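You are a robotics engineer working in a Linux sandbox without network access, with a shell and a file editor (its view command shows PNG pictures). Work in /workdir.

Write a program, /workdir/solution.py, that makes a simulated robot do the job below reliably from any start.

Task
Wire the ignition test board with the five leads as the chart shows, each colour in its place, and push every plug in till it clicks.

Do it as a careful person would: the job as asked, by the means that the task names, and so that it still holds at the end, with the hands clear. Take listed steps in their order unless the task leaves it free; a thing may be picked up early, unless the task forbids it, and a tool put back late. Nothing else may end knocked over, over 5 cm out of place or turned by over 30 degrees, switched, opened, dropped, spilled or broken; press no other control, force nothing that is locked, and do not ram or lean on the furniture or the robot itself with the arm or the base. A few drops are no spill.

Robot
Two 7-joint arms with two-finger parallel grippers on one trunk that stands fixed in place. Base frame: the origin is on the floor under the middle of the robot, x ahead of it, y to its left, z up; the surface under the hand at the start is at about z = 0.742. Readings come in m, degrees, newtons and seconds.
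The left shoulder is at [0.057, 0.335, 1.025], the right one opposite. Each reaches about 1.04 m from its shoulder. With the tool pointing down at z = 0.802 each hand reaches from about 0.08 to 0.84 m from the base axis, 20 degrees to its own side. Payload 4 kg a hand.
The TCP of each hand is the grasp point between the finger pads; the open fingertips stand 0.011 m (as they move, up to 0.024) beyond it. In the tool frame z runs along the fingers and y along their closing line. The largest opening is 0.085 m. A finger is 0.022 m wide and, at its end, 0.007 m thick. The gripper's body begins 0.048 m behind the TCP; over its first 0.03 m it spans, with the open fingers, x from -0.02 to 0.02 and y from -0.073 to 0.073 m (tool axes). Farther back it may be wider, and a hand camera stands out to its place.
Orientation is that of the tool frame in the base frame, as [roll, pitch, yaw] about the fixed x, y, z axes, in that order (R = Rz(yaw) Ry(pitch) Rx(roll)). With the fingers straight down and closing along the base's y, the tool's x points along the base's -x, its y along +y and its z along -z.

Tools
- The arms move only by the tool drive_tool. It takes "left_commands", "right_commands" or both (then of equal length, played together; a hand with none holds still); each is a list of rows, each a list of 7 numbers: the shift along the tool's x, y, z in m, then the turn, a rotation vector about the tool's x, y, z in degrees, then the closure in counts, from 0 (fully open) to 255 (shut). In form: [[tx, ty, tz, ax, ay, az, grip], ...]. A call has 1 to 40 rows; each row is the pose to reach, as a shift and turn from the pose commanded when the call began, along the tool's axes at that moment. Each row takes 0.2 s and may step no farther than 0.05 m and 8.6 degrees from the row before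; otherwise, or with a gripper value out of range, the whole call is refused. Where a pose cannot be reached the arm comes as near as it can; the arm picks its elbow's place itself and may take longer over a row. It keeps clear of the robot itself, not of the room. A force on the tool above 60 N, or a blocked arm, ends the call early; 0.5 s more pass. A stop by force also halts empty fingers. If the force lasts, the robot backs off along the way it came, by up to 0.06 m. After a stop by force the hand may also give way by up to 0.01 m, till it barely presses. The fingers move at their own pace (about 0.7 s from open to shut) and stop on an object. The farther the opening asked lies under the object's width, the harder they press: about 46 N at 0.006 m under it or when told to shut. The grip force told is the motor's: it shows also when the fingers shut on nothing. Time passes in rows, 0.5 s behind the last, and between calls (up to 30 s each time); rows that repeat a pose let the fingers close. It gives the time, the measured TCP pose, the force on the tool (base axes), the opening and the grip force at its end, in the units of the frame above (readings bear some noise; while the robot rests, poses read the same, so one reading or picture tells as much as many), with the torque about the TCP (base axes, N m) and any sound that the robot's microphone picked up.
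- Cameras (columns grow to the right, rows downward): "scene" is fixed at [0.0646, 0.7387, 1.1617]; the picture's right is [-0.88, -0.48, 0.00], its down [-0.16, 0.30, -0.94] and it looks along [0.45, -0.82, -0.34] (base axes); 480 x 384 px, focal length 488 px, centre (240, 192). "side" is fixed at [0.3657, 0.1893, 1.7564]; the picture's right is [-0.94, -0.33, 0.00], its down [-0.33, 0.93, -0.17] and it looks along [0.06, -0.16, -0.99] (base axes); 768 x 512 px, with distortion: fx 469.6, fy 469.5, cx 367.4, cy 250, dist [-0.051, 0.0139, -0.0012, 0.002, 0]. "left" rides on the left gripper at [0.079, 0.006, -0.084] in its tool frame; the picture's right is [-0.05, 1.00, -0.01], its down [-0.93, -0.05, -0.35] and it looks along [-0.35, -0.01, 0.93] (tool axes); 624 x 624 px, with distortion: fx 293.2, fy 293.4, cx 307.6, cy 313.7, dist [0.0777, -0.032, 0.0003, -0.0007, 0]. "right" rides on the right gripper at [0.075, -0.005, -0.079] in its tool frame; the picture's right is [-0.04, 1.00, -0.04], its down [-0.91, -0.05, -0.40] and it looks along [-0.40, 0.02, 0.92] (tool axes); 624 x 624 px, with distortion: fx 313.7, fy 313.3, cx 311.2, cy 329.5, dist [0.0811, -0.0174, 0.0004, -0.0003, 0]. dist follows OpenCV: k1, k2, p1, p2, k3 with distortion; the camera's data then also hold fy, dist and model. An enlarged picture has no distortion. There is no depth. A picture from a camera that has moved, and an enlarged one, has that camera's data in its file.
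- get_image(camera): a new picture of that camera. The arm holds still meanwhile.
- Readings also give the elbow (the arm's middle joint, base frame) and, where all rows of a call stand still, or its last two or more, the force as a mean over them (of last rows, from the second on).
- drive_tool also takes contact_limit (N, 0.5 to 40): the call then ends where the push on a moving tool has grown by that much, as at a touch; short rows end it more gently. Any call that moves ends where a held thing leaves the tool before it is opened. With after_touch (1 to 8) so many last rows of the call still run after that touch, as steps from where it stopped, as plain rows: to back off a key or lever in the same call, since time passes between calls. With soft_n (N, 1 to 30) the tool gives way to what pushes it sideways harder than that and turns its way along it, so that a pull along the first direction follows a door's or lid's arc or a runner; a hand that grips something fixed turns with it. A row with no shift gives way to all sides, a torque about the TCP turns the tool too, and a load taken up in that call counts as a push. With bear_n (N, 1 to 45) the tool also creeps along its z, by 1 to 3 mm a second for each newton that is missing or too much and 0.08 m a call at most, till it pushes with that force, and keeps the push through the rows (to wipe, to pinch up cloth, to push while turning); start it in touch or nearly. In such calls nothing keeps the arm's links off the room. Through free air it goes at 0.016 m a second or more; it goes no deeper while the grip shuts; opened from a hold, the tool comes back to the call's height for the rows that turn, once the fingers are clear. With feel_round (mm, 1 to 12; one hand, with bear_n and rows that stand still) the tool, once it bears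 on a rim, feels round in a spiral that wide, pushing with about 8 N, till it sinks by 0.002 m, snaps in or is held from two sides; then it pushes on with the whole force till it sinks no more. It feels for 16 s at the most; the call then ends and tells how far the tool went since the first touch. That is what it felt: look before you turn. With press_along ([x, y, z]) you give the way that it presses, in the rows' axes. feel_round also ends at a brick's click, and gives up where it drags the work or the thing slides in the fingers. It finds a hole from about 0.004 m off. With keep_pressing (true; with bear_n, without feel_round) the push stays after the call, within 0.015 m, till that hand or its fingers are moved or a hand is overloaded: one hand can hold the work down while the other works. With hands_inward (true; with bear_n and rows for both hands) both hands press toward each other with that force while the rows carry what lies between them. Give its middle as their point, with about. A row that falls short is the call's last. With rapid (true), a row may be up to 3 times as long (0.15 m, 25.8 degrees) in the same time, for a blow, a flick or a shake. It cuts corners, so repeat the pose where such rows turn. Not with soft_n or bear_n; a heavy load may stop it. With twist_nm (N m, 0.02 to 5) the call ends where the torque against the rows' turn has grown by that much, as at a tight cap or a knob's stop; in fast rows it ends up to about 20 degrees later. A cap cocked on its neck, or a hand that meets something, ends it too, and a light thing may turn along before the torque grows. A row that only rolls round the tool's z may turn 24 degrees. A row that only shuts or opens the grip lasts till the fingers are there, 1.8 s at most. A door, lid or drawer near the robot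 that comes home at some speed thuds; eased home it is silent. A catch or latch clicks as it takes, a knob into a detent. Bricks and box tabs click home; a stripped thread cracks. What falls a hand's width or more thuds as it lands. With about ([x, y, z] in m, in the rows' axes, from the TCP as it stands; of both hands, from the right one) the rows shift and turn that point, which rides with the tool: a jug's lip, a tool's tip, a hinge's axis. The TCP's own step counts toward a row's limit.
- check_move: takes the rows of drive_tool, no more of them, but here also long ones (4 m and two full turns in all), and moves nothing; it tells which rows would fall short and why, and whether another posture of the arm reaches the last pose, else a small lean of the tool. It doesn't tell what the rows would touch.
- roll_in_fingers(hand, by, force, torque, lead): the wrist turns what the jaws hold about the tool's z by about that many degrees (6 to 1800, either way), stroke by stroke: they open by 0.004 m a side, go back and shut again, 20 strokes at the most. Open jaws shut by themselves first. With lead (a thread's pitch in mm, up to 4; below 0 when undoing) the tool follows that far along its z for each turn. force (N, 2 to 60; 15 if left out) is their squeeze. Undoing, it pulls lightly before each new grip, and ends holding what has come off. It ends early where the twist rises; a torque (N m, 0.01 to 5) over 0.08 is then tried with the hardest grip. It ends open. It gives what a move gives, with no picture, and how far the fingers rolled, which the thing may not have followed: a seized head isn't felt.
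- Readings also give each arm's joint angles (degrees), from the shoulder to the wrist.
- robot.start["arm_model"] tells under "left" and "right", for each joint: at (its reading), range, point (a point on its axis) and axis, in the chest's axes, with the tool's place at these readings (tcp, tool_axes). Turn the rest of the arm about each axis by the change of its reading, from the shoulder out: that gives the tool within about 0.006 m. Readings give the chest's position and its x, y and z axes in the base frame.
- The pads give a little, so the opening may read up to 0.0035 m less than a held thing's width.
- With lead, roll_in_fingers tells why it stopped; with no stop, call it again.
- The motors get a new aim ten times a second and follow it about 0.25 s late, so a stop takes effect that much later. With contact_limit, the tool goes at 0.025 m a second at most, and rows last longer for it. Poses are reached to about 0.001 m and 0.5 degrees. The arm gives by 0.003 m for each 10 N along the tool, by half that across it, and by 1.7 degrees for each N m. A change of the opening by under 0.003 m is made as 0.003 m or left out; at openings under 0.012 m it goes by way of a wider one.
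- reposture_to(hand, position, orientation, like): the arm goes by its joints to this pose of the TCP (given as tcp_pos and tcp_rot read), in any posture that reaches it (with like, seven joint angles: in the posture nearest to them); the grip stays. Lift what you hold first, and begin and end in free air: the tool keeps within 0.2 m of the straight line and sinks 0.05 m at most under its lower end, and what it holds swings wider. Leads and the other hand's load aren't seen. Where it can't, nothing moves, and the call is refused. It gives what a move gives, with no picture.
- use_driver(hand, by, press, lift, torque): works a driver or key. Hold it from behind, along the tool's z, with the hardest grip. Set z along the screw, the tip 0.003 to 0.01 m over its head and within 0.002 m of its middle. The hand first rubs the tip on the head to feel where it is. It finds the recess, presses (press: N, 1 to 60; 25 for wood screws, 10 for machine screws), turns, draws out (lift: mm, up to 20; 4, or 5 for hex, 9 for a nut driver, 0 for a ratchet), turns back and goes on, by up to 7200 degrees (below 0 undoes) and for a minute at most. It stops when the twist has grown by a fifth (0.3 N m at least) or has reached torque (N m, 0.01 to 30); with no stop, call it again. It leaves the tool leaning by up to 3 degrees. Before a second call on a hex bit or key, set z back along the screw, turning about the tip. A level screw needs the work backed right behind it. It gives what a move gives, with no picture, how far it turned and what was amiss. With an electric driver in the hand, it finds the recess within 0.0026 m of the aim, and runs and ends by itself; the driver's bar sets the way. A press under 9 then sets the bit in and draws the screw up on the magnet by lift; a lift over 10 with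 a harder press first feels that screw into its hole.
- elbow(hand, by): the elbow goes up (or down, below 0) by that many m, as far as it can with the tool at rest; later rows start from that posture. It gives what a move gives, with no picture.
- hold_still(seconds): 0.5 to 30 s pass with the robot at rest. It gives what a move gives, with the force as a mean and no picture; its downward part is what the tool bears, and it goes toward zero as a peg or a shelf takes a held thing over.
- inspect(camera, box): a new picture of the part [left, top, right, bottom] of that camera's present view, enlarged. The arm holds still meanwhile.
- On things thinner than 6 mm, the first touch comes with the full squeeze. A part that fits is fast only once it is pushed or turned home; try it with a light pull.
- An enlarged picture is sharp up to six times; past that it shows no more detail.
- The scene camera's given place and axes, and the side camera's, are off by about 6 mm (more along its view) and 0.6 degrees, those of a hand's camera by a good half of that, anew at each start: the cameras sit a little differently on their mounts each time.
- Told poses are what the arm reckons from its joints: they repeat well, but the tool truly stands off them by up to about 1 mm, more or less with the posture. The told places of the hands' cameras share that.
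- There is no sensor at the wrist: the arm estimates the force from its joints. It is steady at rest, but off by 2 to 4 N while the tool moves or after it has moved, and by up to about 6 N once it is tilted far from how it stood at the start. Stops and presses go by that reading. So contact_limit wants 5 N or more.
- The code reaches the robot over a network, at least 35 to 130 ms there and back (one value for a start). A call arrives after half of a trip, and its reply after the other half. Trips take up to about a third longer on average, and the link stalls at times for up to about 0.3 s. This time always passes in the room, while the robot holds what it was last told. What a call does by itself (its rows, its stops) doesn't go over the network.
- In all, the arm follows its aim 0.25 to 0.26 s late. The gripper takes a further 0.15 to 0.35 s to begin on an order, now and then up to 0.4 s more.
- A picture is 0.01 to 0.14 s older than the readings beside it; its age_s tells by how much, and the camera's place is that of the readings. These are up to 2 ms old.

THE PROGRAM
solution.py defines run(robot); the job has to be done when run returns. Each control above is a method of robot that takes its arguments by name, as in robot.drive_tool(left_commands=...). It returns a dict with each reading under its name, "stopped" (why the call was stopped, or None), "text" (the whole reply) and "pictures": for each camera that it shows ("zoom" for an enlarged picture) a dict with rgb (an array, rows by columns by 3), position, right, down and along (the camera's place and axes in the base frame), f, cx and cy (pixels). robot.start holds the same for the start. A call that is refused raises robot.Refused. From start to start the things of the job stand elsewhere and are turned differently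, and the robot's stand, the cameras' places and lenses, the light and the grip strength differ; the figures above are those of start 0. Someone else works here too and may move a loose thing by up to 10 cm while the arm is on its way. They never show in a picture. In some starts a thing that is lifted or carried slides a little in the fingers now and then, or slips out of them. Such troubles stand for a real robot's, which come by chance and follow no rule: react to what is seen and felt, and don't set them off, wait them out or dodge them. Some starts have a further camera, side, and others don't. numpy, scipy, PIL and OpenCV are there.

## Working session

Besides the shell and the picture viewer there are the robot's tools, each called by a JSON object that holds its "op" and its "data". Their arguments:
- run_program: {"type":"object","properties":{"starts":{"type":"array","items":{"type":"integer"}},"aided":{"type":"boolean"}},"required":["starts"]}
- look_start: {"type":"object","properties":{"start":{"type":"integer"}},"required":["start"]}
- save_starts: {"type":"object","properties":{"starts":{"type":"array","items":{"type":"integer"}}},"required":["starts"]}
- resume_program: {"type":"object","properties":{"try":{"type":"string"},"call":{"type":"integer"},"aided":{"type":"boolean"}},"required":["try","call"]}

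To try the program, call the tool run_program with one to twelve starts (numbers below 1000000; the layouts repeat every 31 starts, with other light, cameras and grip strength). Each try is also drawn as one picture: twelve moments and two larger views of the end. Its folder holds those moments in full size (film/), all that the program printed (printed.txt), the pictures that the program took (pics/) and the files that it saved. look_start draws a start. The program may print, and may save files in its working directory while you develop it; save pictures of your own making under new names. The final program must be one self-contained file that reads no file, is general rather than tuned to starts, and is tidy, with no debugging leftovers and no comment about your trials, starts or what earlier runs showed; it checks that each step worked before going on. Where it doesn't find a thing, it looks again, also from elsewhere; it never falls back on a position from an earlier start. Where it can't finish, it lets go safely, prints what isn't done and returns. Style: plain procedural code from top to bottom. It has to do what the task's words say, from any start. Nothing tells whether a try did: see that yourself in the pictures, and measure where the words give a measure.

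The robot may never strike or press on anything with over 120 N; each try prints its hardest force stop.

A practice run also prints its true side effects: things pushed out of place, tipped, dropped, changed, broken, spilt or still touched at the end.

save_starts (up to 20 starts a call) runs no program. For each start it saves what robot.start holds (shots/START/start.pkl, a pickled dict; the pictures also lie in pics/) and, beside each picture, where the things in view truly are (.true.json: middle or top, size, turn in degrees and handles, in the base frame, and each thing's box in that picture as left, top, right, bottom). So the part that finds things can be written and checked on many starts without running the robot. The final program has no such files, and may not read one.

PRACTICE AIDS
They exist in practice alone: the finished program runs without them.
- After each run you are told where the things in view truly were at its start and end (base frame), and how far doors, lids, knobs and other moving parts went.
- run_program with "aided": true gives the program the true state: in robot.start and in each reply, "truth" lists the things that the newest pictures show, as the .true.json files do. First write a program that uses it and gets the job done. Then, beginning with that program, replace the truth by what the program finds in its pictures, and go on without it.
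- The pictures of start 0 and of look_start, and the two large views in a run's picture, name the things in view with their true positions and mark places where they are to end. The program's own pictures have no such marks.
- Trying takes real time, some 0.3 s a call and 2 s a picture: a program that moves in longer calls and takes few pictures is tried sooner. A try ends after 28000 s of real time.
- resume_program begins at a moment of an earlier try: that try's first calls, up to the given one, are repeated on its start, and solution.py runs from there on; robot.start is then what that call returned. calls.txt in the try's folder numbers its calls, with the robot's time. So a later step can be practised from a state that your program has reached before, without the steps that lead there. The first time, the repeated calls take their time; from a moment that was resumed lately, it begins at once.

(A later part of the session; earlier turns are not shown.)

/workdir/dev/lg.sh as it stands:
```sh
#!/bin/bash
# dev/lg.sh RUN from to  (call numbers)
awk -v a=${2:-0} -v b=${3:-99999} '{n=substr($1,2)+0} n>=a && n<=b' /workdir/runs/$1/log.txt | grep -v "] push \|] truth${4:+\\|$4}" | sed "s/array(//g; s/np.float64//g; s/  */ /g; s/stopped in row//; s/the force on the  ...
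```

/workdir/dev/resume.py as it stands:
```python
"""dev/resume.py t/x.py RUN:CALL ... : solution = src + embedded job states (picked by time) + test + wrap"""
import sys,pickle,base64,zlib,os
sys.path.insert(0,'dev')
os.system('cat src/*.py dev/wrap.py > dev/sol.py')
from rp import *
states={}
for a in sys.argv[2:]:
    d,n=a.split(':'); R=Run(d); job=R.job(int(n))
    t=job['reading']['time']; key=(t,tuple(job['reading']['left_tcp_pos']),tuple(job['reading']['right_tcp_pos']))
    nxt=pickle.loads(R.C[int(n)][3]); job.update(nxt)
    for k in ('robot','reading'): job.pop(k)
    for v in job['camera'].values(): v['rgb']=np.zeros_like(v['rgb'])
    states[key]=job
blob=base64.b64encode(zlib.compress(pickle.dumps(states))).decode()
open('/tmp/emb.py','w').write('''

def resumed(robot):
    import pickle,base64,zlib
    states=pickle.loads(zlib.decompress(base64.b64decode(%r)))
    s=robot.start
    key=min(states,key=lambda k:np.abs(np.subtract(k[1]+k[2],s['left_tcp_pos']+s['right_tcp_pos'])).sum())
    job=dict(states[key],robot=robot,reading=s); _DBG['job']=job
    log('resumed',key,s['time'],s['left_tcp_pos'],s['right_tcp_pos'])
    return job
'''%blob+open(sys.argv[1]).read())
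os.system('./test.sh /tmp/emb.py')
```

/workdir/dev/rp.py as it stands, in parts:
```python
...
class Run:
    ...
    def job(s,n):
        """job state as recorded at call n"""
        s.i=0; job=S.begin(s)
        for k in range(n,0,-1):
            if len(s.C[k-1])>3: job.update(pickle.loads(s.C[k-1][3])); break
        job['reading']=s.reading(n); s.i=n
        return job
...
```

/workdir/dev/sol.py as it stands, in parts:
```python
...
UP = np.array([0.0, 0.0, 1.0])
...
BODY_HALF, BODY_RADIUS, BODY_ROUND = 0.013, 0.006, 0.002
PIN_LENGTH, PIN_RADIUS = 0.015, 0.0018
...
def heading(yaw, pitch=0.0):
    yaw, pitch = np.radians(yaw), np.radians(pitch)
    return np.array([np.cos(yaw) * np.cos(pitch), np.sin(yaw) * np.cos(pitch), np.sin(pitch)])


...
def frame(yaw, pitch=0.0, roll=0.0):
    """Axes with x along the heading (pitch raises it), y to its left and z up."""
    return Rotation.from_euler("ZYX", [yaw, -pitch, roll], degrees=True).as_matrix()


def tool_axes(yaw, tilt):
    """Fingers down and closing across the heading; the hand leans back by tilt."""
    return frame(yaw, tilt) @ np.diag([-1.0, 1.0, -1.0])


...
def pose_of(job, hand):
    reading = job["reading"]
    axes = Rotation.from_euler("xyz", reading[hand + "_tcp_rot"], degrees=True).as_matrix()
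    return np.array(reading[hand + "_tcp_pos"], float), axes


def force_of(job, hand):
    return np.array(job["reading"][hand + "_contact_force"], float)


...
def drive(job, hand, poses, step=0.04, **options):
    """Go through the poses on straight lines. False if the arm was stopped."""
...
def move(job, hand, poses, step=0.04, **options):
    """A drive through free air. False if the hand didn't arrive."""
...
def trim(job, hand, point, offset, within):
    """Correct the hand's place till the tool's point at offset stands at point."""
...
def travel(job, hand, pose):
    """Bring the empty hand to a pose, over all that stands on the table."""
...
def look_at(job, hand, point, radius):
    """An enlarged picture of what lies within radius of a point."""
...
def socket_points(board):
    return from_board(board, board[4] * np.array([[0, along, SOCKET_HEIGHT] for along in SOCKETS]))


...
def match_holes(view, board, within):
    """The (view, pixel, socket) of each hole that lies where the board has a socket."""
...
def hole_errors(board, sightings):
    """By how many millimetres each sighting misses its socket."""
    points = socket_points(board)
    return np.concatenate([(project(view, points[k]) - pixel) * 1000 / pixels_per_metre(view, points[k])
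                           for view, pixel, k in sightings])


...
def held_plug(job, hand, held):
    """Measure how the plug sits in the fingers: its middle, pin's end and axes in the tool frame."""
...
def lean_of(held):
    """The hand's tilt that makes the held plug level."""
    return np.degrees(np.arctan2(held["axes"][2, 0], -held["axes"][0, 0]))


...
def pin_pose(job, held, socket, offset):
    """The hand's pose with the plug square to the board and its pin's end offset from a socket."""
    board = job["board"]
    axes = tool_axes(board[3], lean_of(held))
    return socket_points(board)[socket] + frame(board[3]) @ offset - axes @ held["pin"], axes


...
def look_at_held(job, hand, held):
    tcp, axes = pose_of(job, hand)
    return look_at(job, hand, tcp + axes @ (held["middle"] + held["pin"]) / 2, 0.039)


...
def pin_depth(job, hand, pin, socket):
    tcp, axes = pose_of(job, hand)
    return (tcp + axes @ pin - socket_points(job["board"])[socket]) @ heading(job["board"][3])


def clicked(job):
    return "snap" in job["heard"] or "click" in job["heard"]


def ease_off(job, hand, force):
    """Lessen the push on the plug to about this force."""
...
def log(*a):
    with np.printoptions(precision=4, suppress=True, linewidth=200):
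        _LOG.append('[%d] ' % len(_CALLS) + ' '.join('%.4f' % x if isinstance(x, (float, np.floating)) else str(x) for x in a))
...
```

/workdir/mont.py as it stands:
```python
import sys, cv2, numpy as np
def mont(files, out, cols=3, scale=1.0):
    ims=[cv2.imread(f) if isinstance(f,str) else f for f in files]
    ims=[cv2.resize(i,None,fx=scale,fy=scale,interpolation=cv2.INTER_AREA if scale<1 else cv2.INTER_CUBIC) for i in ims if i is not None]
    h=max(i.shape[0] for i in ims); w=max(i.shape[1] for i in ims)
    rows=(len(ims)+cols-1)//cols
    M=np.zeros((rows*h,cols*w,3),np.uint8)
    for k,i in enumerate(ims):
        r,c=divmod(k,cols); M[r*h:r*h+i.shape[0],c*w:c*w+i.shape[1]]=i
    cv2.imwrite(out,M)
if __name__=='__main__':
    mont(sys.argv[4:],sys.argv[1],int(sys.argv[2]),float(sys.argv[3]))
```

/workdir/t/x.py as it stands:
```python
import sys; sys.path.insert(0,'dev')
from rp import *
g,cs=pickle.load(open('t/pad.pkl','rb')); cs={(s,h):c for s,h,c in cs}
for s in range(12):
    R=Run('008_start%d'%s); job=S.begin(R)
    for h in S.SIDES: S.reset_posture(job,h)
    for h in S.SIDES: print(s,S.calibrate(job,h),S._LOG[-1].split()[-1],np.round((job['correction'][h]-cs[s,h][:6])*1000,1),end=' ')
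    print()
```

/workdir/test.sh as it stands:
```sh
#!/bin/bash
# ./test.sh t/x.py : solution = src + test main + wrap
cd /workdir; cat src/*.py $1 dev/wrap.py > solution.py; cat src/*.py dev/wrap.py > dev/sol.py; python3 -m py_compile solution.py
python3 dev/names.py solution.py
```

```bash
cd /workdir && cat > v/snap.py <<'E'
import sys,re,glob
for d in sorted(glob.glob('runs/02[4-8]_start*')):
    try: L=open(d+'/log.txt').read().split('\n')
    except: continue
    out=[];last=None;head=''
    for l in L:
        m=re.match(r'\[(\d+)\] push (\S+) \[\s*(\S+)\s+(\S+)\s+([-\d.]+)',l)
        if m: last=m
        elif 'heard' in l and last and 'snap' in l: out.append('%s %.0f(%.0f,%.0f)'%(head,-float(last[3]),float(last[4]),float(last[5]))); last=None
        if 'TAKE' in l: head=l.split()[-2]+l.split()[-1][0]
    if out: print(d[5:],' '.join(out))
E
python3 v/snap.py
```

```text
026_start1 3l 18(3,-0) 1l 15(1,0) 8r 9(-0,0) 10r 6(2,-3) 5l 14(3,3) 0l 12(2,2) 2l 25(3,1) 9r 8(-1,0) 7r 3(1,-0) 6r 16(-3,4)
026_start2 7r 29(-3,4) 0l 19(3,4) 2l 10(1,4) 8r 8(-1,3) 10r 24(-3,6) 3r 9(-1,1) 1l 21(1,6) 5r 9(-4,2)
026_start3 0l 23(6,6) 2l 17(4,4) 7r 14(-0,3) 6r 19(-3,7) 8r 12(-0,4) 10r 15(-1,4) 5r 12(-4,4) 9r 22(0,5) 3r 21(-2,3) 1l 18(6,4)
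026_start4 7r 20(-5,7) 6r 27(-6,8) 2l 19(3,5) 0l 26(2,7) 8r 22(-3,4) 10r 24(-3,7) 3l 24(5,6) 5l 27(7,6) 9r 17(-1,4) 1l 17(2,4)
026_start7 8r 18(-1,4) 10r 23(1,6) 7r 20(-1,4) 6r 25(-1,5) 5l 28(12,7) 9r 30(5,7) 0l 26(5,3) 2l 23(8,6) 1l 22(3,7) 3l 32(12,8)
026_start8 8r 22(-2,7) 10r 21(-0,6) 2l 22(3,5) 0l 20(2,3) 3l 27(4,6) 1l 22(4,5) 5l 23(8,8) 9r 22(-1,7) 7r 17(-3,4) 6r 24(-5,6)
028_start2 7r 30(1,8) 6r 22(-3,8) 2l 20(5,7) 0l 8(-1,2) 3r 8(-1,-0) 1l 23(4,4) 10r 13(-2,7) 8r 9(1,2) 5r 9(0,1) 9r 22(-2,5)
028_start4 7r 20(-3,6) 6r 27(-7,7) 2l 17(3,3) 0l 28(5,8) 8r 17(-3,5) 10r 22(-1,6) 5l 25(8,4) 3l 17(4,2) 1l 28(3,9)
028_start9 7r 19(-3,0) 5r 27(-3,3) 9r 18(-2,1) 3r 10(-2,-1) 0l 20(5,5) 2l 30(9,7) 10r 19(-1,6) 8r 22(-1,7)
```

```bash
cd /workdir && python3 - <<'E'
import sys; sys.path.insert(0,'dev')
from rp import *
R=Run('028_start9'); r=R.C[130][2]; print(r['text']); print(r.keys())
E
python3 dev/story.py runs/028_start2 | head -5; dev/lg.sh 028_start2 71 140; cat t/keep.py
```

```text
time: 226.9
left_tcp_pos: [0.6082, -0.1355, 0.822]
left_tcp_rot: [178.9, 17.2, 140.6]
left_contact_force: [17.7, 3.9, 38.1]
left_still pressing with: 45
left_torque: [-0.16, 0.07, 0.11]
left_width: 0.0
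left_grasp_force: 40.9
left_joint angles: [22.9, 64.2, -46.9, 60.0, -126.4, -56.8, -29.8]
left_elbow: [0.4101, 0.1901, 1.212]
right_tcp_pos: [0.5581, -0.338, 0.7846]
right_tcp_rot: [-180.0, 8.9, 176.7]
right_contact_force: [-18.5, -0.7, 1.3]
right_torque: [0.07, -0.02, 0.01]
right_width: 0.0112
right_grasp_force: 57.7
right_joint angles: [-24.3, 46.5, -36.8, 104.1, -131.3, -36.3, -44.4]
right_elbow: [0.3329, -0.4609, 1.317]
right joints allow a turn about the tool's z of: [160.0, -240.0]
chest position: [-0.0008, 0.0003, 1.0248]
chest axes: [[1.0, 0.0, 0.0008], [0.0, 1.0, -0.0002], [-0.0008, 0.0002, 1.0]]
heard: snap
dict_keys(['stopped', 'text', 'time', 'left_tcp_pos', 'left_tcp_rot', 'left_contact_force', 'left_still pressing with', 'left_torque', 'left_width', 'left_grasp_force', 'left_joint angles', 'left_elbow', 'right_tcp_pos', 'right_tcp_rot', 'right_contact_force', 'right_torque', 'right_width', 'right_grasp_force', 'right_joint angles', 'right_elbow', "right joints allow a turn about the tool's z of", 'chest position', 'chest axes', 'heard', 'truth', 'pictures'])
== runs/028_start2
58 o(-122,-210,6 y-0) 7r out(-110,-8 c0.03) *
121 o(-106,-6,10 y-7) 6r *
179 y(-42,118,6 y-15) 2l out(-110,242 c0.00) felt6.4 *
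237 y(-96,228,16 y-7) 0l *
[72] down [-0.107 0.188 0.686] [0.1 1.9 2.8]
[73] width 0.011
[76] layout -0.110 -0.008 0.029
[79] held [-2.6 -0.142 20.8] lean 9.1 was [-2.8 0. 20.8] 9.1 support 0.684
[85] socket [5, 6, 8, 9, 7, 7] [-0.978 0.085 -0.233 0.314 0. ] 0.209
[88] stop  12 (left hand): limit
[88] touched True [-1.6 -0.538 0.246]
[89] helped True True True
[89] slid 0.000 0.826 9.4
[94] entered 0.003 [-7.6 2.7 3. ]
[95] holding [26.0 -2.7 26.6 ]
[104] heard snap
[121] scene r1.7 r1.7 g1.5 y1.7 o1.7 y1.6 r1.4 g1.3 r1.2 r1.3 b1.2 b1.2 o1.2 o1.2 o1.0 o1.0
[121] TAKE orange [-0.106 -0.006 0.010] -7.3 6 right
[130] close [([ 0.448, -0.143, 0.749, -12.0, -8.1, -0.728]), 1.2, 0.86)]
[130] grip 6 {cost: 1.4, blocked: 1.2, shift: 0.0, opening: 0.023, depth: 0.003, tilt: 0.822, yaw: -12.0}
[133] again [-0.127 -0.027 0.031] -0.233 0.878
[139] down [-0.489 0.143 0.435] [0.2 0.7 1.5]
[140] width 0.011

def run(robot):
    job = resumed(robot)
    hand = [h for h in SIDES if holds_body(job, h)][0]; helper = OTHER[hand]
    board = job["board"]; inward = heading(board[3]); F = frame(board[3])
    touch = pose_of(job, helper)
    job['aim'][helper] = touch
    def say(what):
        print(what, 'H', np.round((pose_of(job, helper)[0] - touch[0]) @ F * 1000, 1), np.round(force_of(job, helper) @ F), 'P', np.round((pose_of(job, hand)[0] - p0) @ F * 1000, 1), np.round(force_of(job, hand) @ F), job['reading'].get('heard', ''), (job['reading']['stopped'] or '')[15:50])
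    p0 = pose_of(job, hand)[0]
    point, axes = job["aim"][hand]
    drive(job, hand, [(point + 0.011 * inward, axes)], 0.0015, contact_limit=10); say('in')
    way = -heading(board[3], 50)
    for n in (6, 4):
        ok = drive(job, helper, [job['aim'][helper]] * n, bear_n=45, keep_pressing=True, press_along=(way @ touch[1]).tolist()); say('bear')
        if ok: break
    drive(job, hand, [job['aim'][hand]] * 4); say('wait')
    point, axes = job['aim'][hand]
    for x in range(4, 41, 4):
        drive(job, hand, [(point + x * inward / 1000, axes)], 0.0015); say(x)
        if clicked(job) and job['reading'].get('heard') or job['reading']['stopped']: break
    drive(job, hand, [(pose_of(job, hand)[0] + 0.004 * inward, axes)], 0.004); say('eased')
    drive(job, helper, [(touch[0] - 0.033 * way, touch[1])], 0.008); say('back')
    drive(job, helper, [(job['aim'][helper][0] + 0.025 * UP, touch[1])], 0.008); say('up')
```

```bash
cd /workdir && cat > v/tq.py <<'E'
import sys,re; sys.path.insert(0,'dev')
from rp import *
R=Run(sys.argv[1]); hand=None
for l in open(R.d+'/log.txt'):
    if 'TAKE' in l: hand=l.split()[-1]; sock=l.split()[-2]; first=True
    m=re.match(r'\[(\d+)\] push (\S+) (.*)',l)
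    if m:
        n=int(m[1]); job=R.job(n); r=job['reading']; F=S.frame(job['board'][3])
        if first: print('--',sock,hand); first=False
        ax=S.pose_of(job,hand)[1]
        e=S.Rotation.from_matrix(F.T@ax@np.diag([-1,1,-1])).as_euler('ZYX',degrees=True)
        print(n,m[2],m[3],np.round(np.array(r[hand+'_torque'])@F,2),np.round(e,1),r.get('heard',''))
E
python3 v/tq.py 028_start2 | head -75
```

```text
-- 7 right
95 3.0 [-7.9  1.7  3. ] [-0.28 -0.42 -0.1 ] [ 0.1 -9.7 -1.3] 
96 3.3 [-10.3   2.2   4.1] [-0.3  -0.33 -0.07] [ 0.2 -9.5 -1.3] 
97 4.0 [-12.8   0.8   3.2] [-0.22 -0.18 -0.07] [ 0.2 -9.7 -1.3] 
98 6.9 [-13.9  -1.    4.3] [-0.08 -0.34 -0.09] [ 0.2 -9.7 -1.3] 
99 7.1 [-17.3  -0.2   4.8] [ 0.03 -0.28 -0.02] [-0.1 -9.7 -1.2] 
100 7.4 [-20.2   0.3   6.2] [-0.2  -0.17 -0.07] [ 0.1 -9.9 -1.3] 
101 8.3 [-24.1   0.8   7.5] [-0.14 -0.02 -0.05] [ 0.  -9.6 -1.3] 
102 8.5 [-27.1   1.2   7.4] [-0.15  0.09 -0.29] [ 0.2 -9.8 -1.5] 
103 8.9 [-29.6   1.    8.2] [ 0.06  0.23 -0.19] [ 0.5 -9.8 -1.5] 
104 11.9 [-23.4  -1.3  -0.7] [-0.03 -0.14 -0.21] [ 0.4 -9.9 -1.4] snap
-- 6 right
158 5.3 [-1.4 -0.4 -0.7] [-0.14 -0.12 -0.13] [ 0.1 -4.1 -0.1] 
159 5.3 [-6.  -0.2  1.1] [-0.14  0.01 -0.1 ] [ 0.3 -4.1 -0.2] 
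160 5.7 [-10.5  -0.8   2.8] [-0.21 -0.13 -0.13] [ 0.2 -4.  -0.3] 
161 6.3 [-13.5  -3.    4.5] [ 0.01  0.05 -0.11] [ 0.3 -4.2 -0.2] 
162 7.2 [-15.8  -3.9   4.8] [ 0.12  0.24 -0.1 ] [ 0.3 -4.  -0.2] 
163 8.8 [-18.1  -3.    5.7] [-0.06  0.25 -0.01] [ 0.2 -4.  -0.4] 
164 9.1 [-21.6  -3.4   8. ] [-0.08  0.34 -0.17] [ 0.  -4.  -0.4] 
165 11.9 [-20.8  -1.5   8.3] [-0.35  0.33 -0.14] [ 0.3 -4.4 -0.2] snap
-- 2 left
216 6.4 [-0.3 -0.2  0.9] [ 0.15 -0.19 -0.01] [ 0.3 -4.2  0.1] 
217 6.4 [-5.3  1.5  1.8] [ 0.17 -0.08  0.05] [ 0.3 -3.9  0.3] 
218 6.4 [-8.5  2.5  2.7] [ 0.14 -0.01  0.09] [ 0.2 -4.2  0.3] 
219 7.1 [-13.3   3.3   4.5] [0.11 0.06 0.11] [ 0.2 -3.9  0.5] 
220 7.6 [-17.1   4.8   5.7] [0.26 0.26 0.17] [ 0.1 -4.2  0.6] 
221 8.1 [-19.9   5.1   7.1] [0.27 0.27 0.18] [-0.1 -4.   0.6] 
222 12.0 [-17.2   5.6   4.8] [0.14 0.25 0.14] [-0.1 -4.2  0.6] snap
-- 0 left
273 7.1 [-2.2 -1.2  1.5] [ 0.21 -0.05  0.05] [ -0.1 -15.8   0. ] 
274 8.3 [-5.7 -1.   1.6] [ 0.22 -0.06  0.11] [ -0.  -15.5   0.1] 
275 9.3 [-7.8 -0.2  2.7] [ 0.13 -0.09  0.16] [ -0.  -15.7  -0. ] 
276 12.1 [-8.3 -0.9  2. ] [0.09 0.   0.16] [ -0.4 -16.2   0.2] 
277 14.2 [-7.7 -0.9  2.4] [0.11 0.13 0.13] [ -0.1 -16.2   0.1] snap
-- 3 right
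344 6.8 [-2.3 -1.6 -0.9] [-0.36 -0.19 -0.01] [-0.6 -7.  -0.5] 
345 8.0 [-5.8 -2.7 -0.9] [-0.24 -0.23 -0.03] [-0.5 -6.8 -0.5] 
346 8.7 [-8.1 -1.1 -0.5] [-0.41 -0.22  0.  ] [-0.4 -7.3 -0.3] 
347 13.0 [-5.9 -1.5 -2.2] [-0.27 -0.27  0.  ] [-0.5 -7.5 -0.3] snap
-- 1 left
401 6.2 [ 1.5 -1.6 -1.9] [-0.09  0.44 -0.13] [  0.  -10.5  -0.2] 
402 6.2 [-2.4 -0.8  0. ] [-0.09  0.45 -0.09] [  0.1 -10.3   0. ] 
403 6.2 [-7.4  0.1 -0.1] [-0.15  0.57 -0.1 ] [  0.2 -10.5   0.3] 
404 6.4 [-10.9   0.9   1.6] [-0.09  0.58 -0.04] [ -0.1 -10.3   0.1] 
405 7.2 [-15.1   1.2   2.5] [-0.08  0.55 -0.02] [  0.  -10.5   0.4] 
406 7.9 [-20.3   2.9   4.5] [-0.07  0.57  0.01] [  0.1 -10.2   0.6] 
407 8.7 [-22.7   4.    4.1] [-0.2   0.51 -0.07] [ -0.1 -10.4   0.1] 
408 12.4 [-20.8   4.    4.3] [-0.15  0.65 -0.22] [ -0.1 -10.4   0.3] snap
-- 10 right
494 6.7 [-2.5 -0.6  3. ] [-0.17 -0.1  -0.13] [ -0.  -10.3   0.1] 
495 7.5 [-5.1  0.8  3.7] [-0.33 -0.08 -0.13] [  0.1 -10.2   0.1] 
496 8.6 [-9.  -0.5  4.5] [-0.11 -0.23 -0.09] [  0.1 -10.4  -0. ] 
497 9.4 [-12.7  -1.7   6.8] [ 0.01 -0.21 -0.07] [  0.1 -10.3  -0.1] 
498 13.5 [-12.6   0.9   3.3] [-0.29 -0.44 -0.21] [  0.1 -10.7   0.1] snap
-- 8 right
625 6.9 [-3.3  0.1  2.2] [-0.07 -0.21  0.02] [ 0.1 -9.7  0.3] 
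626 8.1 [-7.7  0.4  3.1] [-0.27 -0.39  0.  ] [ 0.1 -9.6  0.2] 
627 9.1 [-8.9  0.7  2. ] [-0.26 -0.18  0.05] [ 0.1 -9.9  0.4] 
628 13.0 [-5.1 -0.3  1. ] [-0.08  0.02 -0.04] [  0.1 -10.    0.3] snap
-- 5 right
681 6.7 [-3.5  1.7  0.5] [-0.12 -0.17  0.11] [-0.  -6.6  0.1] 
682 8.4 [-6.4 -0.3  1.4] [-0.08 -0.08  0.03] [-0.  -6.7 -0.1] 
683 9.1 [-9.1  0.1  1.3] [-0.18 -0.07  0.03] [ 0.1 -6.5 -0.1] 
684 12.8 [-7.9 -0.5 -1. ] [-0.07 -0.19  0.01] [-0.  -6.9 -0.1] snap
-- 9 right
935 4.2 [-7.6  1.6  3.2] [-0.54  0.13 -0.21] [ 0.3 -3.8 -0.3] 
936 6.6 [-8.   0.6  3. ] [-0.43  0.03 -0.12] [ 0.3 -3.7 -0.3] 
937 6.9 [-13.4  -0.    4.9] [-0.44  0.16 -0.12] [ 0.5 -3.9 -0.3] 
938 7.3 [-15.4  -0.5   3. ] [-0.29  0.19 -0.09] [ 0.5 -3.6 -0.2] 
939 7.7 [-20.4  -2.7   4.7] [-0.03  0.2  -0.08] [ 0.4 -3.8 -0.4] 
940 8.9 [-22.1  -2.5   4.7] [-0.13  0.22 -0.11] [ 0.5 -3.8 -0.5] 
941 12.8 [-20.1  -0.7   6. ] [-0.31  0.58 -0.21] [ 0.1 -3.9 -0.4] snap
```

```bash
cd /workdir && cat > t/wig.py <<'E'

def run(robot):
    job = resumed(robot)
    hand, helper, socket = 'right', 'left', 7
    board = job["board"]; inward = heading(board[3]); F = frame(board[3])
    job['aim'][helper] = pose_of(job, helper)
    tcp, axes = pose_of(job, hand)
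    held = {"colour": 1, "middle": np.array([-2.6, -0.142, 20.8]) / 1000, "axes": axes.T @ F}
    held["pin"] = held['middle'] + (BODY_HALF + PIN_LENGTH) * job["board"][4] * held["axes"][:, 0]
    drive(job, helper, [job["aim"][helper]] * 6, bear_n=45, keep_pressing=True, press_along=(-heading(board[3], 75) @ job['aim'][helper][1]).tolist())
    orders = ['z+ z- y+ y- p+ p- w+ w-', 'y+ y- z- z+ p+ p- w+ w-', 'p+ p- w+ w- z+ z- y+ y-', 'w- w+ p- p+ y- y+ z- z+']
    for k, (dy, dz) in enumerate([(0, 0), (0, 1), (0, -1), (1, 0), (-1, 0), (0, 0), (-1, -1), (-1, 1), (1, 1), (1, -1), (0, 0.5), (0, -0.5)]):
        move(job, hand, [pin_pose(job, held, socket, [-0.02, 0, 0.004])])
        held = held_plug(job, hand, held) or held
        move(job, hand, [pin_pose(job, held, socket, [-0.012, 0, 0])])
        view = look_at_held(job, hand, held)
        s = [x for x in match_holes(view, job['board'], 0.004) if x[2] == socket]
        err = hole_errors(job['board'], s) if s else None
        pin = held['pin']
        move(job, hand, [pin_pose(job, held, socket, [-0.003, 0, 0])])
        trim(job, hand, socket_points(job["board"])[socket] + F @ [-0.003, dy * 0.0007, dz * 0.0007], pin, 0.0003)
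        idle = force_of(job, hand); job['heard'] = ''
        out = []
        def say(what):
            tcp, axes = pose_of(job, hand)
            p = (tcp + axes @ pin - socket_points(job["board"])[socket]) @ F * 1000
            f = (force_of(job, hand) - idle) @ F
            log('  ', what, np.round(p, 1), np.round(f), job['reading'].get('heard', ''))
            return -f[0]
        log('TRIAL', dy, dz, err, lean_of(held))
        say('start')
        point, axes = job["aim"][hand]
        drive(job, hand, [(point + 0.011 * inward, axes)], 0.0015, contact_limit=10)
        f = say('in')
        while f < 11 and not clicked(job) and pin_depth(job, hand, pin, socket) < 0.017:
            point, axes = job["aim"][hand]
            drive(job, hand, [(point + 0.002 * inward, axes)], 0.0015)
            f = say('push')
        for what in orders[k % 4].split():
            if clicked(job): break
            point, axes = job["aim"][hand]
            sign = 1 if what[1] == '+' else -1
            if what[0] in 'yz':
                pose = point + sign * 0.003 * F[:, 'xyz'.index(what[0])], axes
            else:
                turned = Rotation.from_rotvec(sign * 3 * (-F[:, 1] if what[0] == 'p' else UP), degrees=True).as_matrix() @ axes
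                pose = point + (axes - turned) @ pin, turned
            drive(job, hand, [pose], 0.0015); say(what)
            drive(job, hand, [(point, axes)], 0.0015); f = say('back')
            while f < 11 and not clicked(job) and pin_depth(job, hand, pin, socket) < 0.017:
                point, axes = job["aim"][hand]
                drive(job, hand, [(point + 0.002 * inward, axes)], 0.0015)
                f = say('push')
        ease_off(job, hand, 0)
        for _ in range(10):
            point, axes = job["aim"][hand]
            drive(job, hand, [(point - 0.005 * inward, axes)], 0.0025)
            say('pull')
            if pin_depth(job, hand, pin, socket) < -0.001: break
E
python3 dev/resume.py t/wig.py 028_start2:89
```

```text
(no output)
```

{"op": "resume_program", "data": {"try": "028_start2", "call": 89, "aided": true}}

```text
start 2: the program ran to its end; ended at 554 s after 383 calls; force stops 0; side effects: ig board is still touched; ig orange lead b is still touched; picture: runs/029_start2/film.png
truly, at the start (base frame, m): red lead middle [0.428, -0.086, 0.746]; red plug middle [0.525, -0.127, 0.748], turned -133.0 degrees; red plug middle [0.513, -0.174, 0.748], turned -138.0 degrees; orange lead middle [0.323, -0.304, 0.744]; orange plug middle [0.455, -0.298, 0.748], turned -102.0 degrees; orange plug middle [0.41, -0.34, 0.748], turned -88.0 degrees; green lead middle [0.466, 0.043, 0.744]; green plug middle [0.549, 0.146, 0.748], turned -39.0 degrees; green plug middle [0.568, 0.054, 0.748], turned -38.0 degrees; blue lead middle [0.416, -0.176, 0.744]; blue plug middle [0.485, -0.276, 0.748], turned -161.0 degrees; blue plug middle [0.451, -0.27, 0.748], turned -132.0 degrees; yellow lead middle [0.399, -0.019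, 0.745]; yellow plug middle [0.529, -0.029, 0.748], turned -103.0 degrees; yellow plug middle [0.481, -0.031, 0.748], turned -82.0 degrees; plug cap middle [0.557, 0.279, 0.774], turned -131.0 degrees
truly, at the end (base frame, m): red lead middle [0.428, -0.086, 0.746]; red plug middle [0.525, -0.127, 0.748], turned -133.0 degrees; red plug middle [0.513, -0.174, 0.748], turned -139.0 degrees; orange lead middle [0.384, -0.222, 0.749]; orange plug middle [0.457, -0.146, 0.748], turned -81.0 degrees; orange plug middle [0.516, -0.233, 0.768], turned -97.0 degrees; green lead middle [0.466, 0.043, 0.744]; green plug middle [0.549, 0.146, 0.748], turned -39.0 degrees; green plug middle [0.568, 0.054, 0.748], turned -38.0 degrees; blue lead middle [0.416, -0.176, 0.744]; blue plug middle [0.485, -0.276, 0.748], turned -161.0 degrees; blue plug middle [0.451, -0.27, 0.748], turned -132.0 degrees; yellow lead middle [0.399, -0.019, 0.745]; yellow plug middle [0.529, -0.029, 0.748], turned -103.0 degrees; yellow plug middle [0.482, -0.031, 0.748], turned -82.0 degrees; ignition test board middle [0.614, -0.134, 0.816], turned -97.0 degrees
```

```bash
cd /workdir && cat > v/wl.sh <<'E'
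grep -v "held\|stop\|heard" runs/$1/log.txt | sed 's/^\[[0-9]*\] *//; s/  */ /g; s/\[ /[/g; s/ \]/]/g; s/\. / /g; s/\.\]/]/g' | awk '/TRIAL/{printf "\n"} {printf "%s; ", $0}' | cut -c1-${2:-1100}
E
bash v/wl.sh 029_start2
```

```text
resumed (171.5, (0.6017, -0.0409, 0.8292), (0.4986, -0.2296, 0.789)) 171.6000 [0.6019, -0.0408, 0.8293] [0.4987, -0.2296, 0.789]; 
TRIAL 0 0 None 9.9906; start [-3.2 -0.4 -0.2] [0 0 0] ; in [2.6 0.2 0.3] [-9 -0 2] ; push [3 0.2 0.3] [-12 -1 3] ; z+ [3.2 0.3 0.5] [-10 0 -2] ; back [3.4 0.3 0.3] [-12 -0 2] ; z- [3.4 0.3 0.3] [-14 -1 8] ; back [3.4 0.3 0.3] [-12 -1 3] ; y+ [3.4 0.3 0.2] [-11 -4 3] ; back [3.4 0.3 0.3] [-10 -1 2] ; push [3.4 0.3 0.3] [-13 -0 4] ; y- [3.6 0.2 0.3] [-14 3 3] ; back [3.6 0.2 0.3] [-14 -0 4] ; p+ [3.7 0.2 0.5] [-13 -1 5] ; back [4 0.1 0.2] [-13 -1 3] ; p- [4.1 0.1 0.5] [-13 -1 3] ; back [4 0.2 0.5] [-12 1 3] ; w+ [4 0.3 0.1] [-11 1 2] ; back [4.1 0.3 0.3] [-10 -1 5] ; push [4.2 0.3 0.3] [-12 -1 5] ; w- [4.2 0.1 0.5] [-14 -2 4] ; back [4.2 0.3 0.4] [-15 -1 4] ; pull [-1.5 -0.2 0.1] [-0 -2 -3] ; 
TRIAL 0 1 None 9.6070; start [-3.2 -0.3 0.7] [0 0 0] ; in [3.1 -0.2 0.5] [-9 -1 3] ; push [3.5 -0.2 0.5] [-11 -2 4] ; push [3.9 -0.1 0.4] [-14 -2 5] ; y+ [4 -0 0.4] [-15 -6 5] ; back [4.1 -0 0.4] [-15 -1 4] ; y- [4.2 -0.2 0.5] [-14 2 3] ; back [4.1 -0.1 0.5] [-14 -1 2] ; z- [4.1 -0.1 0.4] [-16 -2 8] ; back [4.1 -0.2 0.5] [-14 -1 3] ; z+ [4.2 -0.1 0.6] [-12 -1 -1] ; back [4.1 -0.2 0.5] [-13 -1 3] ; p+ [4.1 -0.1 0.5] [-14 -3 5] ; back [4.4 -0.2 0.4] [-12 -2 5] ; p- [4.3 0 0.5] [-12 -2 5] ; back [4.2 -0.4 0.3] [-12 -2 5] ; w+ [4.2 -0.1 0.4] [-11 -3 3] ; back [4.2 0.1 0.5] [-12 -2 5] ; w- [4.5 -0 0.5] [-12 -2 4] ; back [4.4 -0.1 0.5] [-13 -0 4] ; pull [-0.4 -0.7 0.5] [1 -2 1] ; pull [-6.1 -0.7 0.7] [0 -2 -2] ; 
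TRIAL 0 -1 None 9.6070; start [-2.9 -0.9 -0.2] [0 0 0] ; in [0.4 -0.8 -1] [-3 1 2] ; push [0.4 -0.9 -1.1] [-5 1 2] ; push [0.4 -1 -1.6] [-7 2 3] ; push [0.4 -1 -1.6] [-9 0 4] ; push [0.4 -0.9 -1.6] [-12 1 5] ; p+ [0.1 -0.9 -2.2] [-11 1 4] ; back [0.3 -0.7 -1.8] [-10 -0 3] ; push [0.3 -0.7 -1.9] [-15 -0 6] ; p- [0.3 -0.8 -2.2] [-14 2 4] ; back [0.1 -0.9 -2.3] [-14 1 5] ; w+ [0.2 -0.7 -2.3] [-13 2 5] ; back [0.2 -0.7 -2.4] [-15 -1 3] ; w- [0.2 -0.8 -2.4] [-15 -1 5] ; back [0.4 -0.7 -2.3] [-15 -1 2] ; z+ [0.4 -0.7 -2.2] [-13 -1 -3] ; back [0.4 -0.7 -2.3] [-15 -1 3] ; z- [0.5 -0.6 -2.5] [-18 -1 8] ; back [0.5 -0.7 -2.5] [-16 -1 3] ; y+ [0.5 -0.6 -2.5] [-17 -3 4] ; back [0.4 -0.6 -2.6] [-16 -1 3] ; y- [0.5 -0.7 -2.6] [-15 3 2] ; back [0.4 -0.7 -2.6] [-15 -0 3] ; pull [-3.9 -1 -0.3] [3 0 1] ; 
TRIAL 1 0 None 10.4718; start [-2.7 0.8 -0] [0 0 0] ; in [1.9 -0.2 0.4] [-1 2 2] ; push [1.9 -0.1 0.4] [-4 1 3] ; push [2.2 -0.1 0.3] [-7 2 5] ; push [2.6 -0.1 0.5] [-10 1 6] ; push [2.9 -0 0.5] [-12 1 6] ; w- [3.3 0 0.5] [-11 -0 4] ; back [3.4 -0 0.3] [-13 0 6] ; w+ [3.4 -0 0.4] [-10 1 4] ; back [3.4 0.1 0.3] [-12 1 7] ; p- [3.5 0.2 0.4] [-12 1 4] ; back [3.5 0.1 0.4] [-11 -0 6] ; push [3.5 0.1 0.4] [-13 0 6] ; p+ [3.6 -0 0.3] [-14 1 6] ; back [5.9 0 0.4] [-12 0 7] ; y- [5.9 -0.1 0.3] [-12 4 6] ; back [6 -0.1 0.3] [-12 1 7] ; y+ [5.9 -0 0.3] [-11 -2 6] ; back [6 -0.1 0.3] [-12 0 6] ; z- [6.1 0 0.3] [-14 -0 12] ; back [6.1 -0 0.3] [-12 1 7] ; z+ [6.1 0 0.3] [-10 1 1] ; back [6.1 -0 0.4] [-12 1 6] ; pull [5.5 -0.1 0.4] [4 3 -2] ; pull [-2.7 -0.2 0.1] [2 1 1] ; 
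TRIAL -1 0 None 9.5441; start [-3.3 -1.4 0.2] [0 0 0] ; in [2.1 0.1 0.4] [-9 2 3] ; push [2.5 0.1 0.4] [-12 1 3] ; z+ [2.8 -0 0.7] [-10 2 -3] ; back [2.9 -0 0.5] [-12 2 3] ; z- [3 -0 0.5] [-14 1 9] ; back [3 0 0.4] [-12 2 3] ; y+ [3 0 0.4] [-12 -1 3] ; back [3 0 0.4] [-12 1 2] ; y- [3.1 -0.1 0.4] [-12 5 3] ; back [3.1 -0.1 0.4] [-12 1 3] ; p+ [3.3 0.2 0.5] [-10 1 3] ; back [3.1 0.1 0.4] [-11 -1 4] ; p- [3.4 0.2 0.3] [-11 1 3] ; back [3.4 -0.1 0.4] [-11 -1 4] ; push [3.5 -0.2 0.4] [-14 -0 5] ; w+ [3.5 0 0.7] [-15 2 5] ; back [3.3 -0.1 0.5] [-12 1 4] ; w- [3.7 0.1 0.5] [-13 1 3] ; back [3.7 0 0.4] [-12 2 4] ; pull [-1.7 -1.5 -0] [-0 0 -1] ; 
TRIAL 0 0 None 8.8306; start [-2.5 0.6 -0.1] [0 0 0] ; in [3.5 -0 0.2] [-6 2 4] ; push [4 0 0.3] [-8 1 5] ; push [4.3 0 0.3] [-10 0 4] ; push [4.8 -0.2 0.1] [-13 -1 7] ; y+ [4.7 -0.2 0.1] [-12 -4 7] ; back [4.8 -0.2 0.1] [-13 -1 7] ; y- [4.8 -0.2 0.1] [-11 2 6] ; back [4.9 -0.3 0.1] [-13 -1 7] ; z- [4.9 -0.2 0.1] [-15 -0 12] ; back [7.6 0.2 0.1] [-9 -0 4] ; push [7.5 0.1 0.1] [-13 0 5] ; z+ [7.6 0.1 0.2] [-11 0 -0] ; back [7.6 0.1 0.2] [-13 0 5] ; p+ [7.7 0.1 0.3] [-14 -1 7] ; back [7.9 -0.3 0.2] [-13 1 6] ; p- [7.9 -0.2 0.2] [-13 1 6] ; back [7.7 -0.2 0.4] [-12 1 6] ; w+ [7.9 0.1 0.5] [-11 1 5] ; back [7.9 -0.1 0.6] [-13 0 6] ; w- [7.9 -0.3 0.4] [-11 0 7] ; back [7.9 0.1 0.5] [-11 0 4] ; push [7.8 0.1 0.4] [-14 -0 6] ; pull [7.9 -0.1 0.4] [13 0 -2] ; pull [7.9 -0.1 0.4] [20 0 -4] ; pull [7.8 -0.2 0.8] [28 -1 -7] ; pull [7.7 -0.1 1.2] [36 -1 -10] ; pull [-18.5 -0.1 -2.3] [3 2 -1] ; 
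TRIAL -1 -1 None 10.3120; start [-3.5 -0.3 -1.1] [0 0 0] ; in [-0.6 -0.2 -1.5] [-3 2 3] ; push [-0.8 -0.1 -1.6] [-7 1 4] ; push [-0.7 -0.2 -1.5] [-8 2 5] ; push [-0.7 -0.2 -1.5] [-10 1 5] ; push [-0.7 -0.1 -1.5] [-13 1 6] ; p+ [-0.9 -0.3 -1.6] [-14 2 6] ; back [-0.8 -0.3 -1.8] [-16 1 7] ; p- [-0.6 -0.3 -1.8] [-13 -1 5] ; back [-0.9 -0.2 -1.7] [-13 1 6] ; w+ [-0.8 -0.3 -1.6] [-14 1 5] ; back [-0.7 -0.3 -1.6] [-14 0 6] ; w- [-0.6 0.1 -1.7] [-12 0 5] ; back [-0.7 -0.1 -1.6] [-14 1 2] ; z+ [2 0.4 0.2] [-10 2 -0] ; back [2.3 0.4 0.1] [-12 1 4] ; z- [2.2 0.3 0.1] [-15 1 10] ; back [2.2 0.4 0.1] [-13 1 6] ; y+ [2.3 0.3 0] [-12 -1 4] ; back [2.3 0.4 0.1] [-12 2 5] ; y- [2.4 0.3 0.1] [-10 6 4] ; back [2.4 0.3 0] [-12 2 5] ; pull [-2.3 -0.4 -1.8] [-0 2 -1] ; 
TRIAL -1 1 None 10.3120; start [-3.5 -1.7 0.4] [0 0 0] ; in [2.1 0.2 0.1] [-8 -2 2] ; push [2.6 0.3 0.1] [-10 -1 3] ; push [2.8 0.4 0.1] [-12 -1 4] ; w- [2.9 0.3 -0.1] [-12 -2 3] ; back [3.2 0.3 -0] [-12 -0 5] ; w+ [3.3 0.2 0.1] [-12 0 2] ; back [3.2 0.3 -0.1] [-13 0 4] ; p- [3.4 0.5 0.1] [-14 2 5] ; back [3.4 0.4 0.1] [-11 1 2] ; p+ [3.5 0.5 0.1] [-13 0 4] ; back [3.4 0.4 0] [-10 -0 2] ; push [3.4 0.3 0] [-14 0 4] ; y- [3.5 0.3 0.1] [-13 3 3] ; back [3.5 0.4 0] [-14 0 4] ; y+ [3.5 0.3 0] [-14 -4 5] ; back [3.6 0.3 0] [-14 -1 4] ; z- [3.6 0.4 0.1] [-16 -1 10] ; back [3.6 0.3 0] [-14 -1 4] ; z+ [5.5 0.4 0.2] [-8 1 -3] ; back [5.6 0.4 0.2] [-11 1 3] ; pull [5.6 0.5 0.2] [9 1 -6] ; pull [-4.6 -1.3 0.5] [2 -2 -0] ; 
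TRIAL 1 1 None 10.3120; start [-2.9 0.7 0.7] [0 0 0] ; in [2.3 0.4 -0.2] [-9 -2 3] ; push [2.8 0.5 -0.2] [-11 -2 4] ; z+ [2.7 0.3 -0.3] [-9 -1 -2] ; back [2.8 0.3 -0.4] [-12 -1 3] ; z- [2.8 0.3 -0.5] [-14 -2 9] ; back [2.9 0.3 -0.4] [-12 -1 4] ; y+ [2.8 0.4 -0.4] [-12 -5 4] ; back [2.9 0.3 -0.4] [-12 -1 4] ; y- [3 0.3 -0.5] [-10 2 3] ; back [3 0.3 -0.4] [-12 -1 4] ; p+ [3.1 0.4 -0.1] [-12 -1 4] ; back [3.1 0.3 -0.2] [-11 -1 4] ; push [3.2 0.3 -0.3] [-13 -1 4] ; p- [3.4 0.5 -0.1] [-14 1 2] ; back [3.4 0.4 -0.2] [-13 1 4] ; w+ [3.5 0.4 -0.3] [-14 1 4] ; back [3.7 0.7 -0.1] [-15 1 4] ; w- [3.5 0.5 -0] [-14 -1 5] ; back [5.5 0.4 -0.1] [-12 0 4] ; pull [3.3 0.3 -0.2] [9 1 -4] ; pull [-5.1 0.4 0.5] [2 -0 1] ; 
TRIAL 1 -1 None 10.3120; start [-2.7 1.3 -0.8] [0 0 0] ; in [1.5 0.4 -0.3] [-2 0 0] ; push [1.5 0.4 -0.4] [-4 -0 2] ; push [1.6 0.4 -0.4] [-7 0 3] ; push [2.5 0.4 -0.6] [-11 -1 3] ; push [2.7 0.5 -0.6] [-13 -1 4] ; y+ [2.9 0.5 -0.6] [-13 -5 5] ; back [2.9 0.5 -0.6] [-12 -0 5] ; y- [3 0.4 -0.6] [-12 4 4] ; back [2.8 0.6 -0.5] [-13 0 5] ; z- [2.8 0.5 -0.5] [-15 -0 10] ; back [2.8 0.6 -0.5] [-13 0 5] ; z+ [2.9 0.6 -0.4] [-11 0 -1] ; back [2.9 0.6 -0.5] [-13 0 5] ; p+ [3 0.2 -0.2] [-12 1 4] ; back [3.1 0.5 -0.6] [-12 0 5] ; p- [3.4 0.2 -0.4] [-12 -1 3] ; back [3.1 0.3 -0.6] [-10 1 1] ; push [3.1 0.2 -0.6] [-14 1 4] ; w+ [3.3 0.4 -0.4] [-14 -1 6] ; back [3.4 0.4 -0.4] [-14 -0 5] ; w- [3.4 0.3 -0.6] [-14 -2 5] ; back [5.7 0.5 -0.4] [-11 -0 5] ; pull [5.6 0.3 -0.3] [6 2 -2] ; pull [-2.7 0.4 -0] [0 0 -1] ; 
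TRIAL 0 0.5000 None 10.3120; start [-3.4 -0.2 -0] [0 0 0] ; in [1.5 0.2 -0.7] [-5 2 0] ; push [1.5 0.3 -0.7] [-9 1 2] ; push [1.8 0.3 -0.7] [-11 1 3] ; p+ [2.2 0.3 -0.6] [-9 1 4] ; back [2.1 0.3 -0.7] [-12 -1 5] ; p- [2 0.5 -0.8] [-8 -0 1] ; back [2.2 0.5 -0.6] [-7 2 2] ; push [2.3 0.5 -0.6] [-10 2 3] ; push [2.6 0.4 -0.6] [-13 2 4] ; w+ [2.9 0.6 -0.6] [-14 -0 6] ; back [2.9 0.4 -0.8] [-14 1 5] ; w- [3 0.4 -0.7] [-14 -1 6] ; back [3.2 0.4 -0.7] [-13 3 6] ; z+ [3.1 0.3 -0.7] [-11 3 0] ; back [3.2 0.4 -0.7] [-12 2 5] ; z- [3.2 0.5 -0.7] [-14 2 11] ; back [3.2 0.4 -0.8] [-12 2 6] ; y+ [3.2 0.4 -0.7] [-14 -1 7] ; back [3.1 0.5 -0.8] [-12 2 5] ; y- [3.2 0.4 -0.8] [-12 6 4] ; back [3.2 0.4 -0.8] [-13 2 5] ; pull [-0.4 0.6 -1] [-2 2 -1] ; pull [-5.5 0.2 -0.5] [-1 1 1] ; 
TRIAL 0 -0.5000 None 10.3120; start [-2.9 0.1 -0.6] [0 0 0] ; in [2.1 0.2 -0.6] [-1 1 3] ; push [2.2 0.2 -0.6] [-4 -0 4] ; push [2.2 0.2 -0.6] [-7 0 5] ; push [2.6 0.6 -0.8] [-10 -1 7] ; push [2.7 0.5 -0.8] [-12 -1 7] ; w- [2.9 0.4 -1] [-12 -0 7] ; back [2.9 0.4 -0.5] [-12 2 6] ; w+ [3.1 0.4 -0.7] [-12 2 3] ; back [3.1 0.5 -0.7] [-12 0 3] ; p- [3.3 0.2 -0.7] [-10 -1 4] ; back [3.3 0.2 -0.7] [-11 1 5] ; push [3.3 0.1 -0.8] [-15 1 6] ; p+ [3.2 0.5 -0.7] [-14 -1 5] ; back [3.7 0.2 -0.8] [-13 0 6] ; y- [3.6 0.1 -0.8] [-13 2 7] ; back [3.7 0.2 -0.8] [-13 -0 7] ; y+ [3.7 0.2 -0.9] [-14 -3 8] ; back [3.7 0.2 -0.8] [-12 0 7] ; z- [3.7 0.2 -0.8] [-15 -0 13] ; back [3.7 0.2 -0.9] [-12 0 7] ; z+ [3.7 0.2 -0.9] [-10 1 1] ; back [3.7 0.2 -0.8] [-12 0 7] ; pull [-0.3 0.4 -1] [3 0 1] ; pull [-5.3 0.6 -0.7] [4 -1 -0] ; cpu 10.3101; 
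```

```bash
cd /workdir && cat > t/wig2.py <<'E'

def run(robot):
    job = resumed(robot)
    hand, helper, socket = 'right', 'left', 7
    board = job["board"]; inward = heading(board[3]); F = frame(board[3])
    job['aim'][helper] = pose_of(job, helper)
    tcp, axes = pose_of(job, hand)
    held = {"colour": 1, "middle": np.array([-2.6, -0.142, 20.8]) / 1000, "axes": axes.T @ F}
    held["pin"] = held['middle'] + (BODY_HALF + PIN_LENGTH) * job["board"][4] * held["axes"][:, 0]
    held = held_plug(job, hand, held) or held
    pin = held['pin']
    def say(what):
        tcp, axes = pose_of(job, hand)
        p = (tcp + axes @ pin - socket_points(job["board"])[socket]) @ F * 1000
        f = (force_of(job, hand) - idle) @ F
        log('  ', what, np.round(p, 1), np.round(f), job['reading'].get('heard', ''))
        return -f[0]
    def side():
        look_at(job, helper, socket_points(board)[socket] - 0.012 * inward, 0.02)
    # the helper watches from the side
    job['grip'][helper] = 0
    move(job, helper, [(job['aim'][helper][0] + 0.1 * UP, job['aim'][helper][1])])
    travel(job, helper, (socket_points(board)[socket] + F @ [-0.06, 0.2, 0.05], tool_axes(board[3] - 80, 35)))
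    for k, (pitch, yaw) in enumerate([(0, 0), (3, 0), (-3, 0), (0, 2.5), (0, -2.5), (6, 0), (-6, 0), (0, 0)]):
        axes = tool_axes(board[3] + yaw, lean_of(held) + pitch)
        way = heading(board[3] + yaw, pitch)
        start = socket_points(job["board"])[socket] - 0.003 * way + 0.0003 * UP
        move(job, hand, [(start - 0.003 * way - axes @ pin, axes)])
        trim(job, hand, start, pin, 0.0003)
        idle = force_of(job, hand); job['heard'] = ''
        log('TRIAL', pitch, yaw)
        say('start')
        if k in (0, 7): side()
        for _ in range(8):
            point, axes = job["aim"][hand]
            drive(job, hand, [(point + 0.002 * way, axes)], 0.001)
            if say('in') > 6 or pin_depth(job, hand, pin, socket) > 0.0065: break
        if k in (0, 7): side()
        for _ in range(10):
            point, axes = job["aim"][hand]
            drive(job, hand, [(point - 0.005 * way, axes)], 0.0025)
            say('pull')
            if pin_depth(job, hand, pin, socket) < -0.001: break
E
python3 dev/resume.py t/wig2.py 028_start2:89
```

```text
(no output)
```

{"op": "resume_program", "data": {"try": "028_start2", "call": 89, "aided": true}}

```text
start 2: the program ran to its end; ended at 269 s after 98 calls; force stops 0; side effects: ig orange lead b is still touched; picture: runs/030_start2/film.png
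truly, at the start (base frame, m): red lead middle [0.428, -0.086, 0.746]; red plug middle [0.525, -0.127, 0.748], turned -133.0 degrees; red plug middle [0.513, -0.174, 0.748], turned -138.0 degrees; orange lead middle [0.323, -0.304, 0.744]; orange plug middle [0.455, -0.298, 0.748], turned -102.0 degrees; orange plug middle [0.41, -0.34, 0.748], turned -88.0 degrees; green lead middle [0.466, 0.043, 0.744]; green plug middle [0.549, 0.146, 0.748], turned -39.0 degrees; green plug middle [0.568, 0.054, 0.748], turned -38.0 degrees; blue lead middle [0.416, -0.176, 0.744]; blue plug middle [0.485, -0.276, 0.748], turned -161.0 degrees; blue plug middle [0.451, -0.27, 0.748], turned -132.0 degrees; yellow lead middle [0.399, -0.019, 0.745]; yellow plug middle [0.529, -0.029, 0.748], turned -103.0 degrees; yellow plug middle [0.481, -0.031, 0.748], turned -82.0 degrees; plug cap middle [0.557, 0.279, 0.774], turned -131.0 degrees
truly, at the end (base frame, m): red lead middle [0.428, -0.086, 0.746]; red plug middle [0.525, -0.127, 0.748], turned -133.0 degrees; red plug middle [0.513, -0.174, 0.748], turned -138.0 degrees; orange lead middle [0.382, -0.217, 0.749]; orange plug middle [0.456, -0.141, 0.748], turned -80.0 degrees; orange plug middle [0.515, -0.234, 0.769], turned -97.0 degrees; green lead middle [0.466, 0.043, 0.744]; green plug middle [0.549, 0.146, 0.748], turned -39.0 degrees; green plug middle [0.568, 0.054, 0.748], turned -38.0 degrees; blue lead middle [0.416, -0.176, 0.744]; blue plug middle [0.485, -0.276, 0.748], turned -161.0 degrees; blue plug middle [0.451, -0.271, 0.748], turned -134.0 degrees; yellow lead middle [0.399, -0.019, 0.745]; yellow plug middle [0.529, -0.029, 0.748], turned -103.0 degrees; yellow plug middle [0.481, -0.031, 0.748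], turned -82.0 degrees; ignition test board middle [0.613, -0.134, 0.816], turned -97.0 degrees
```

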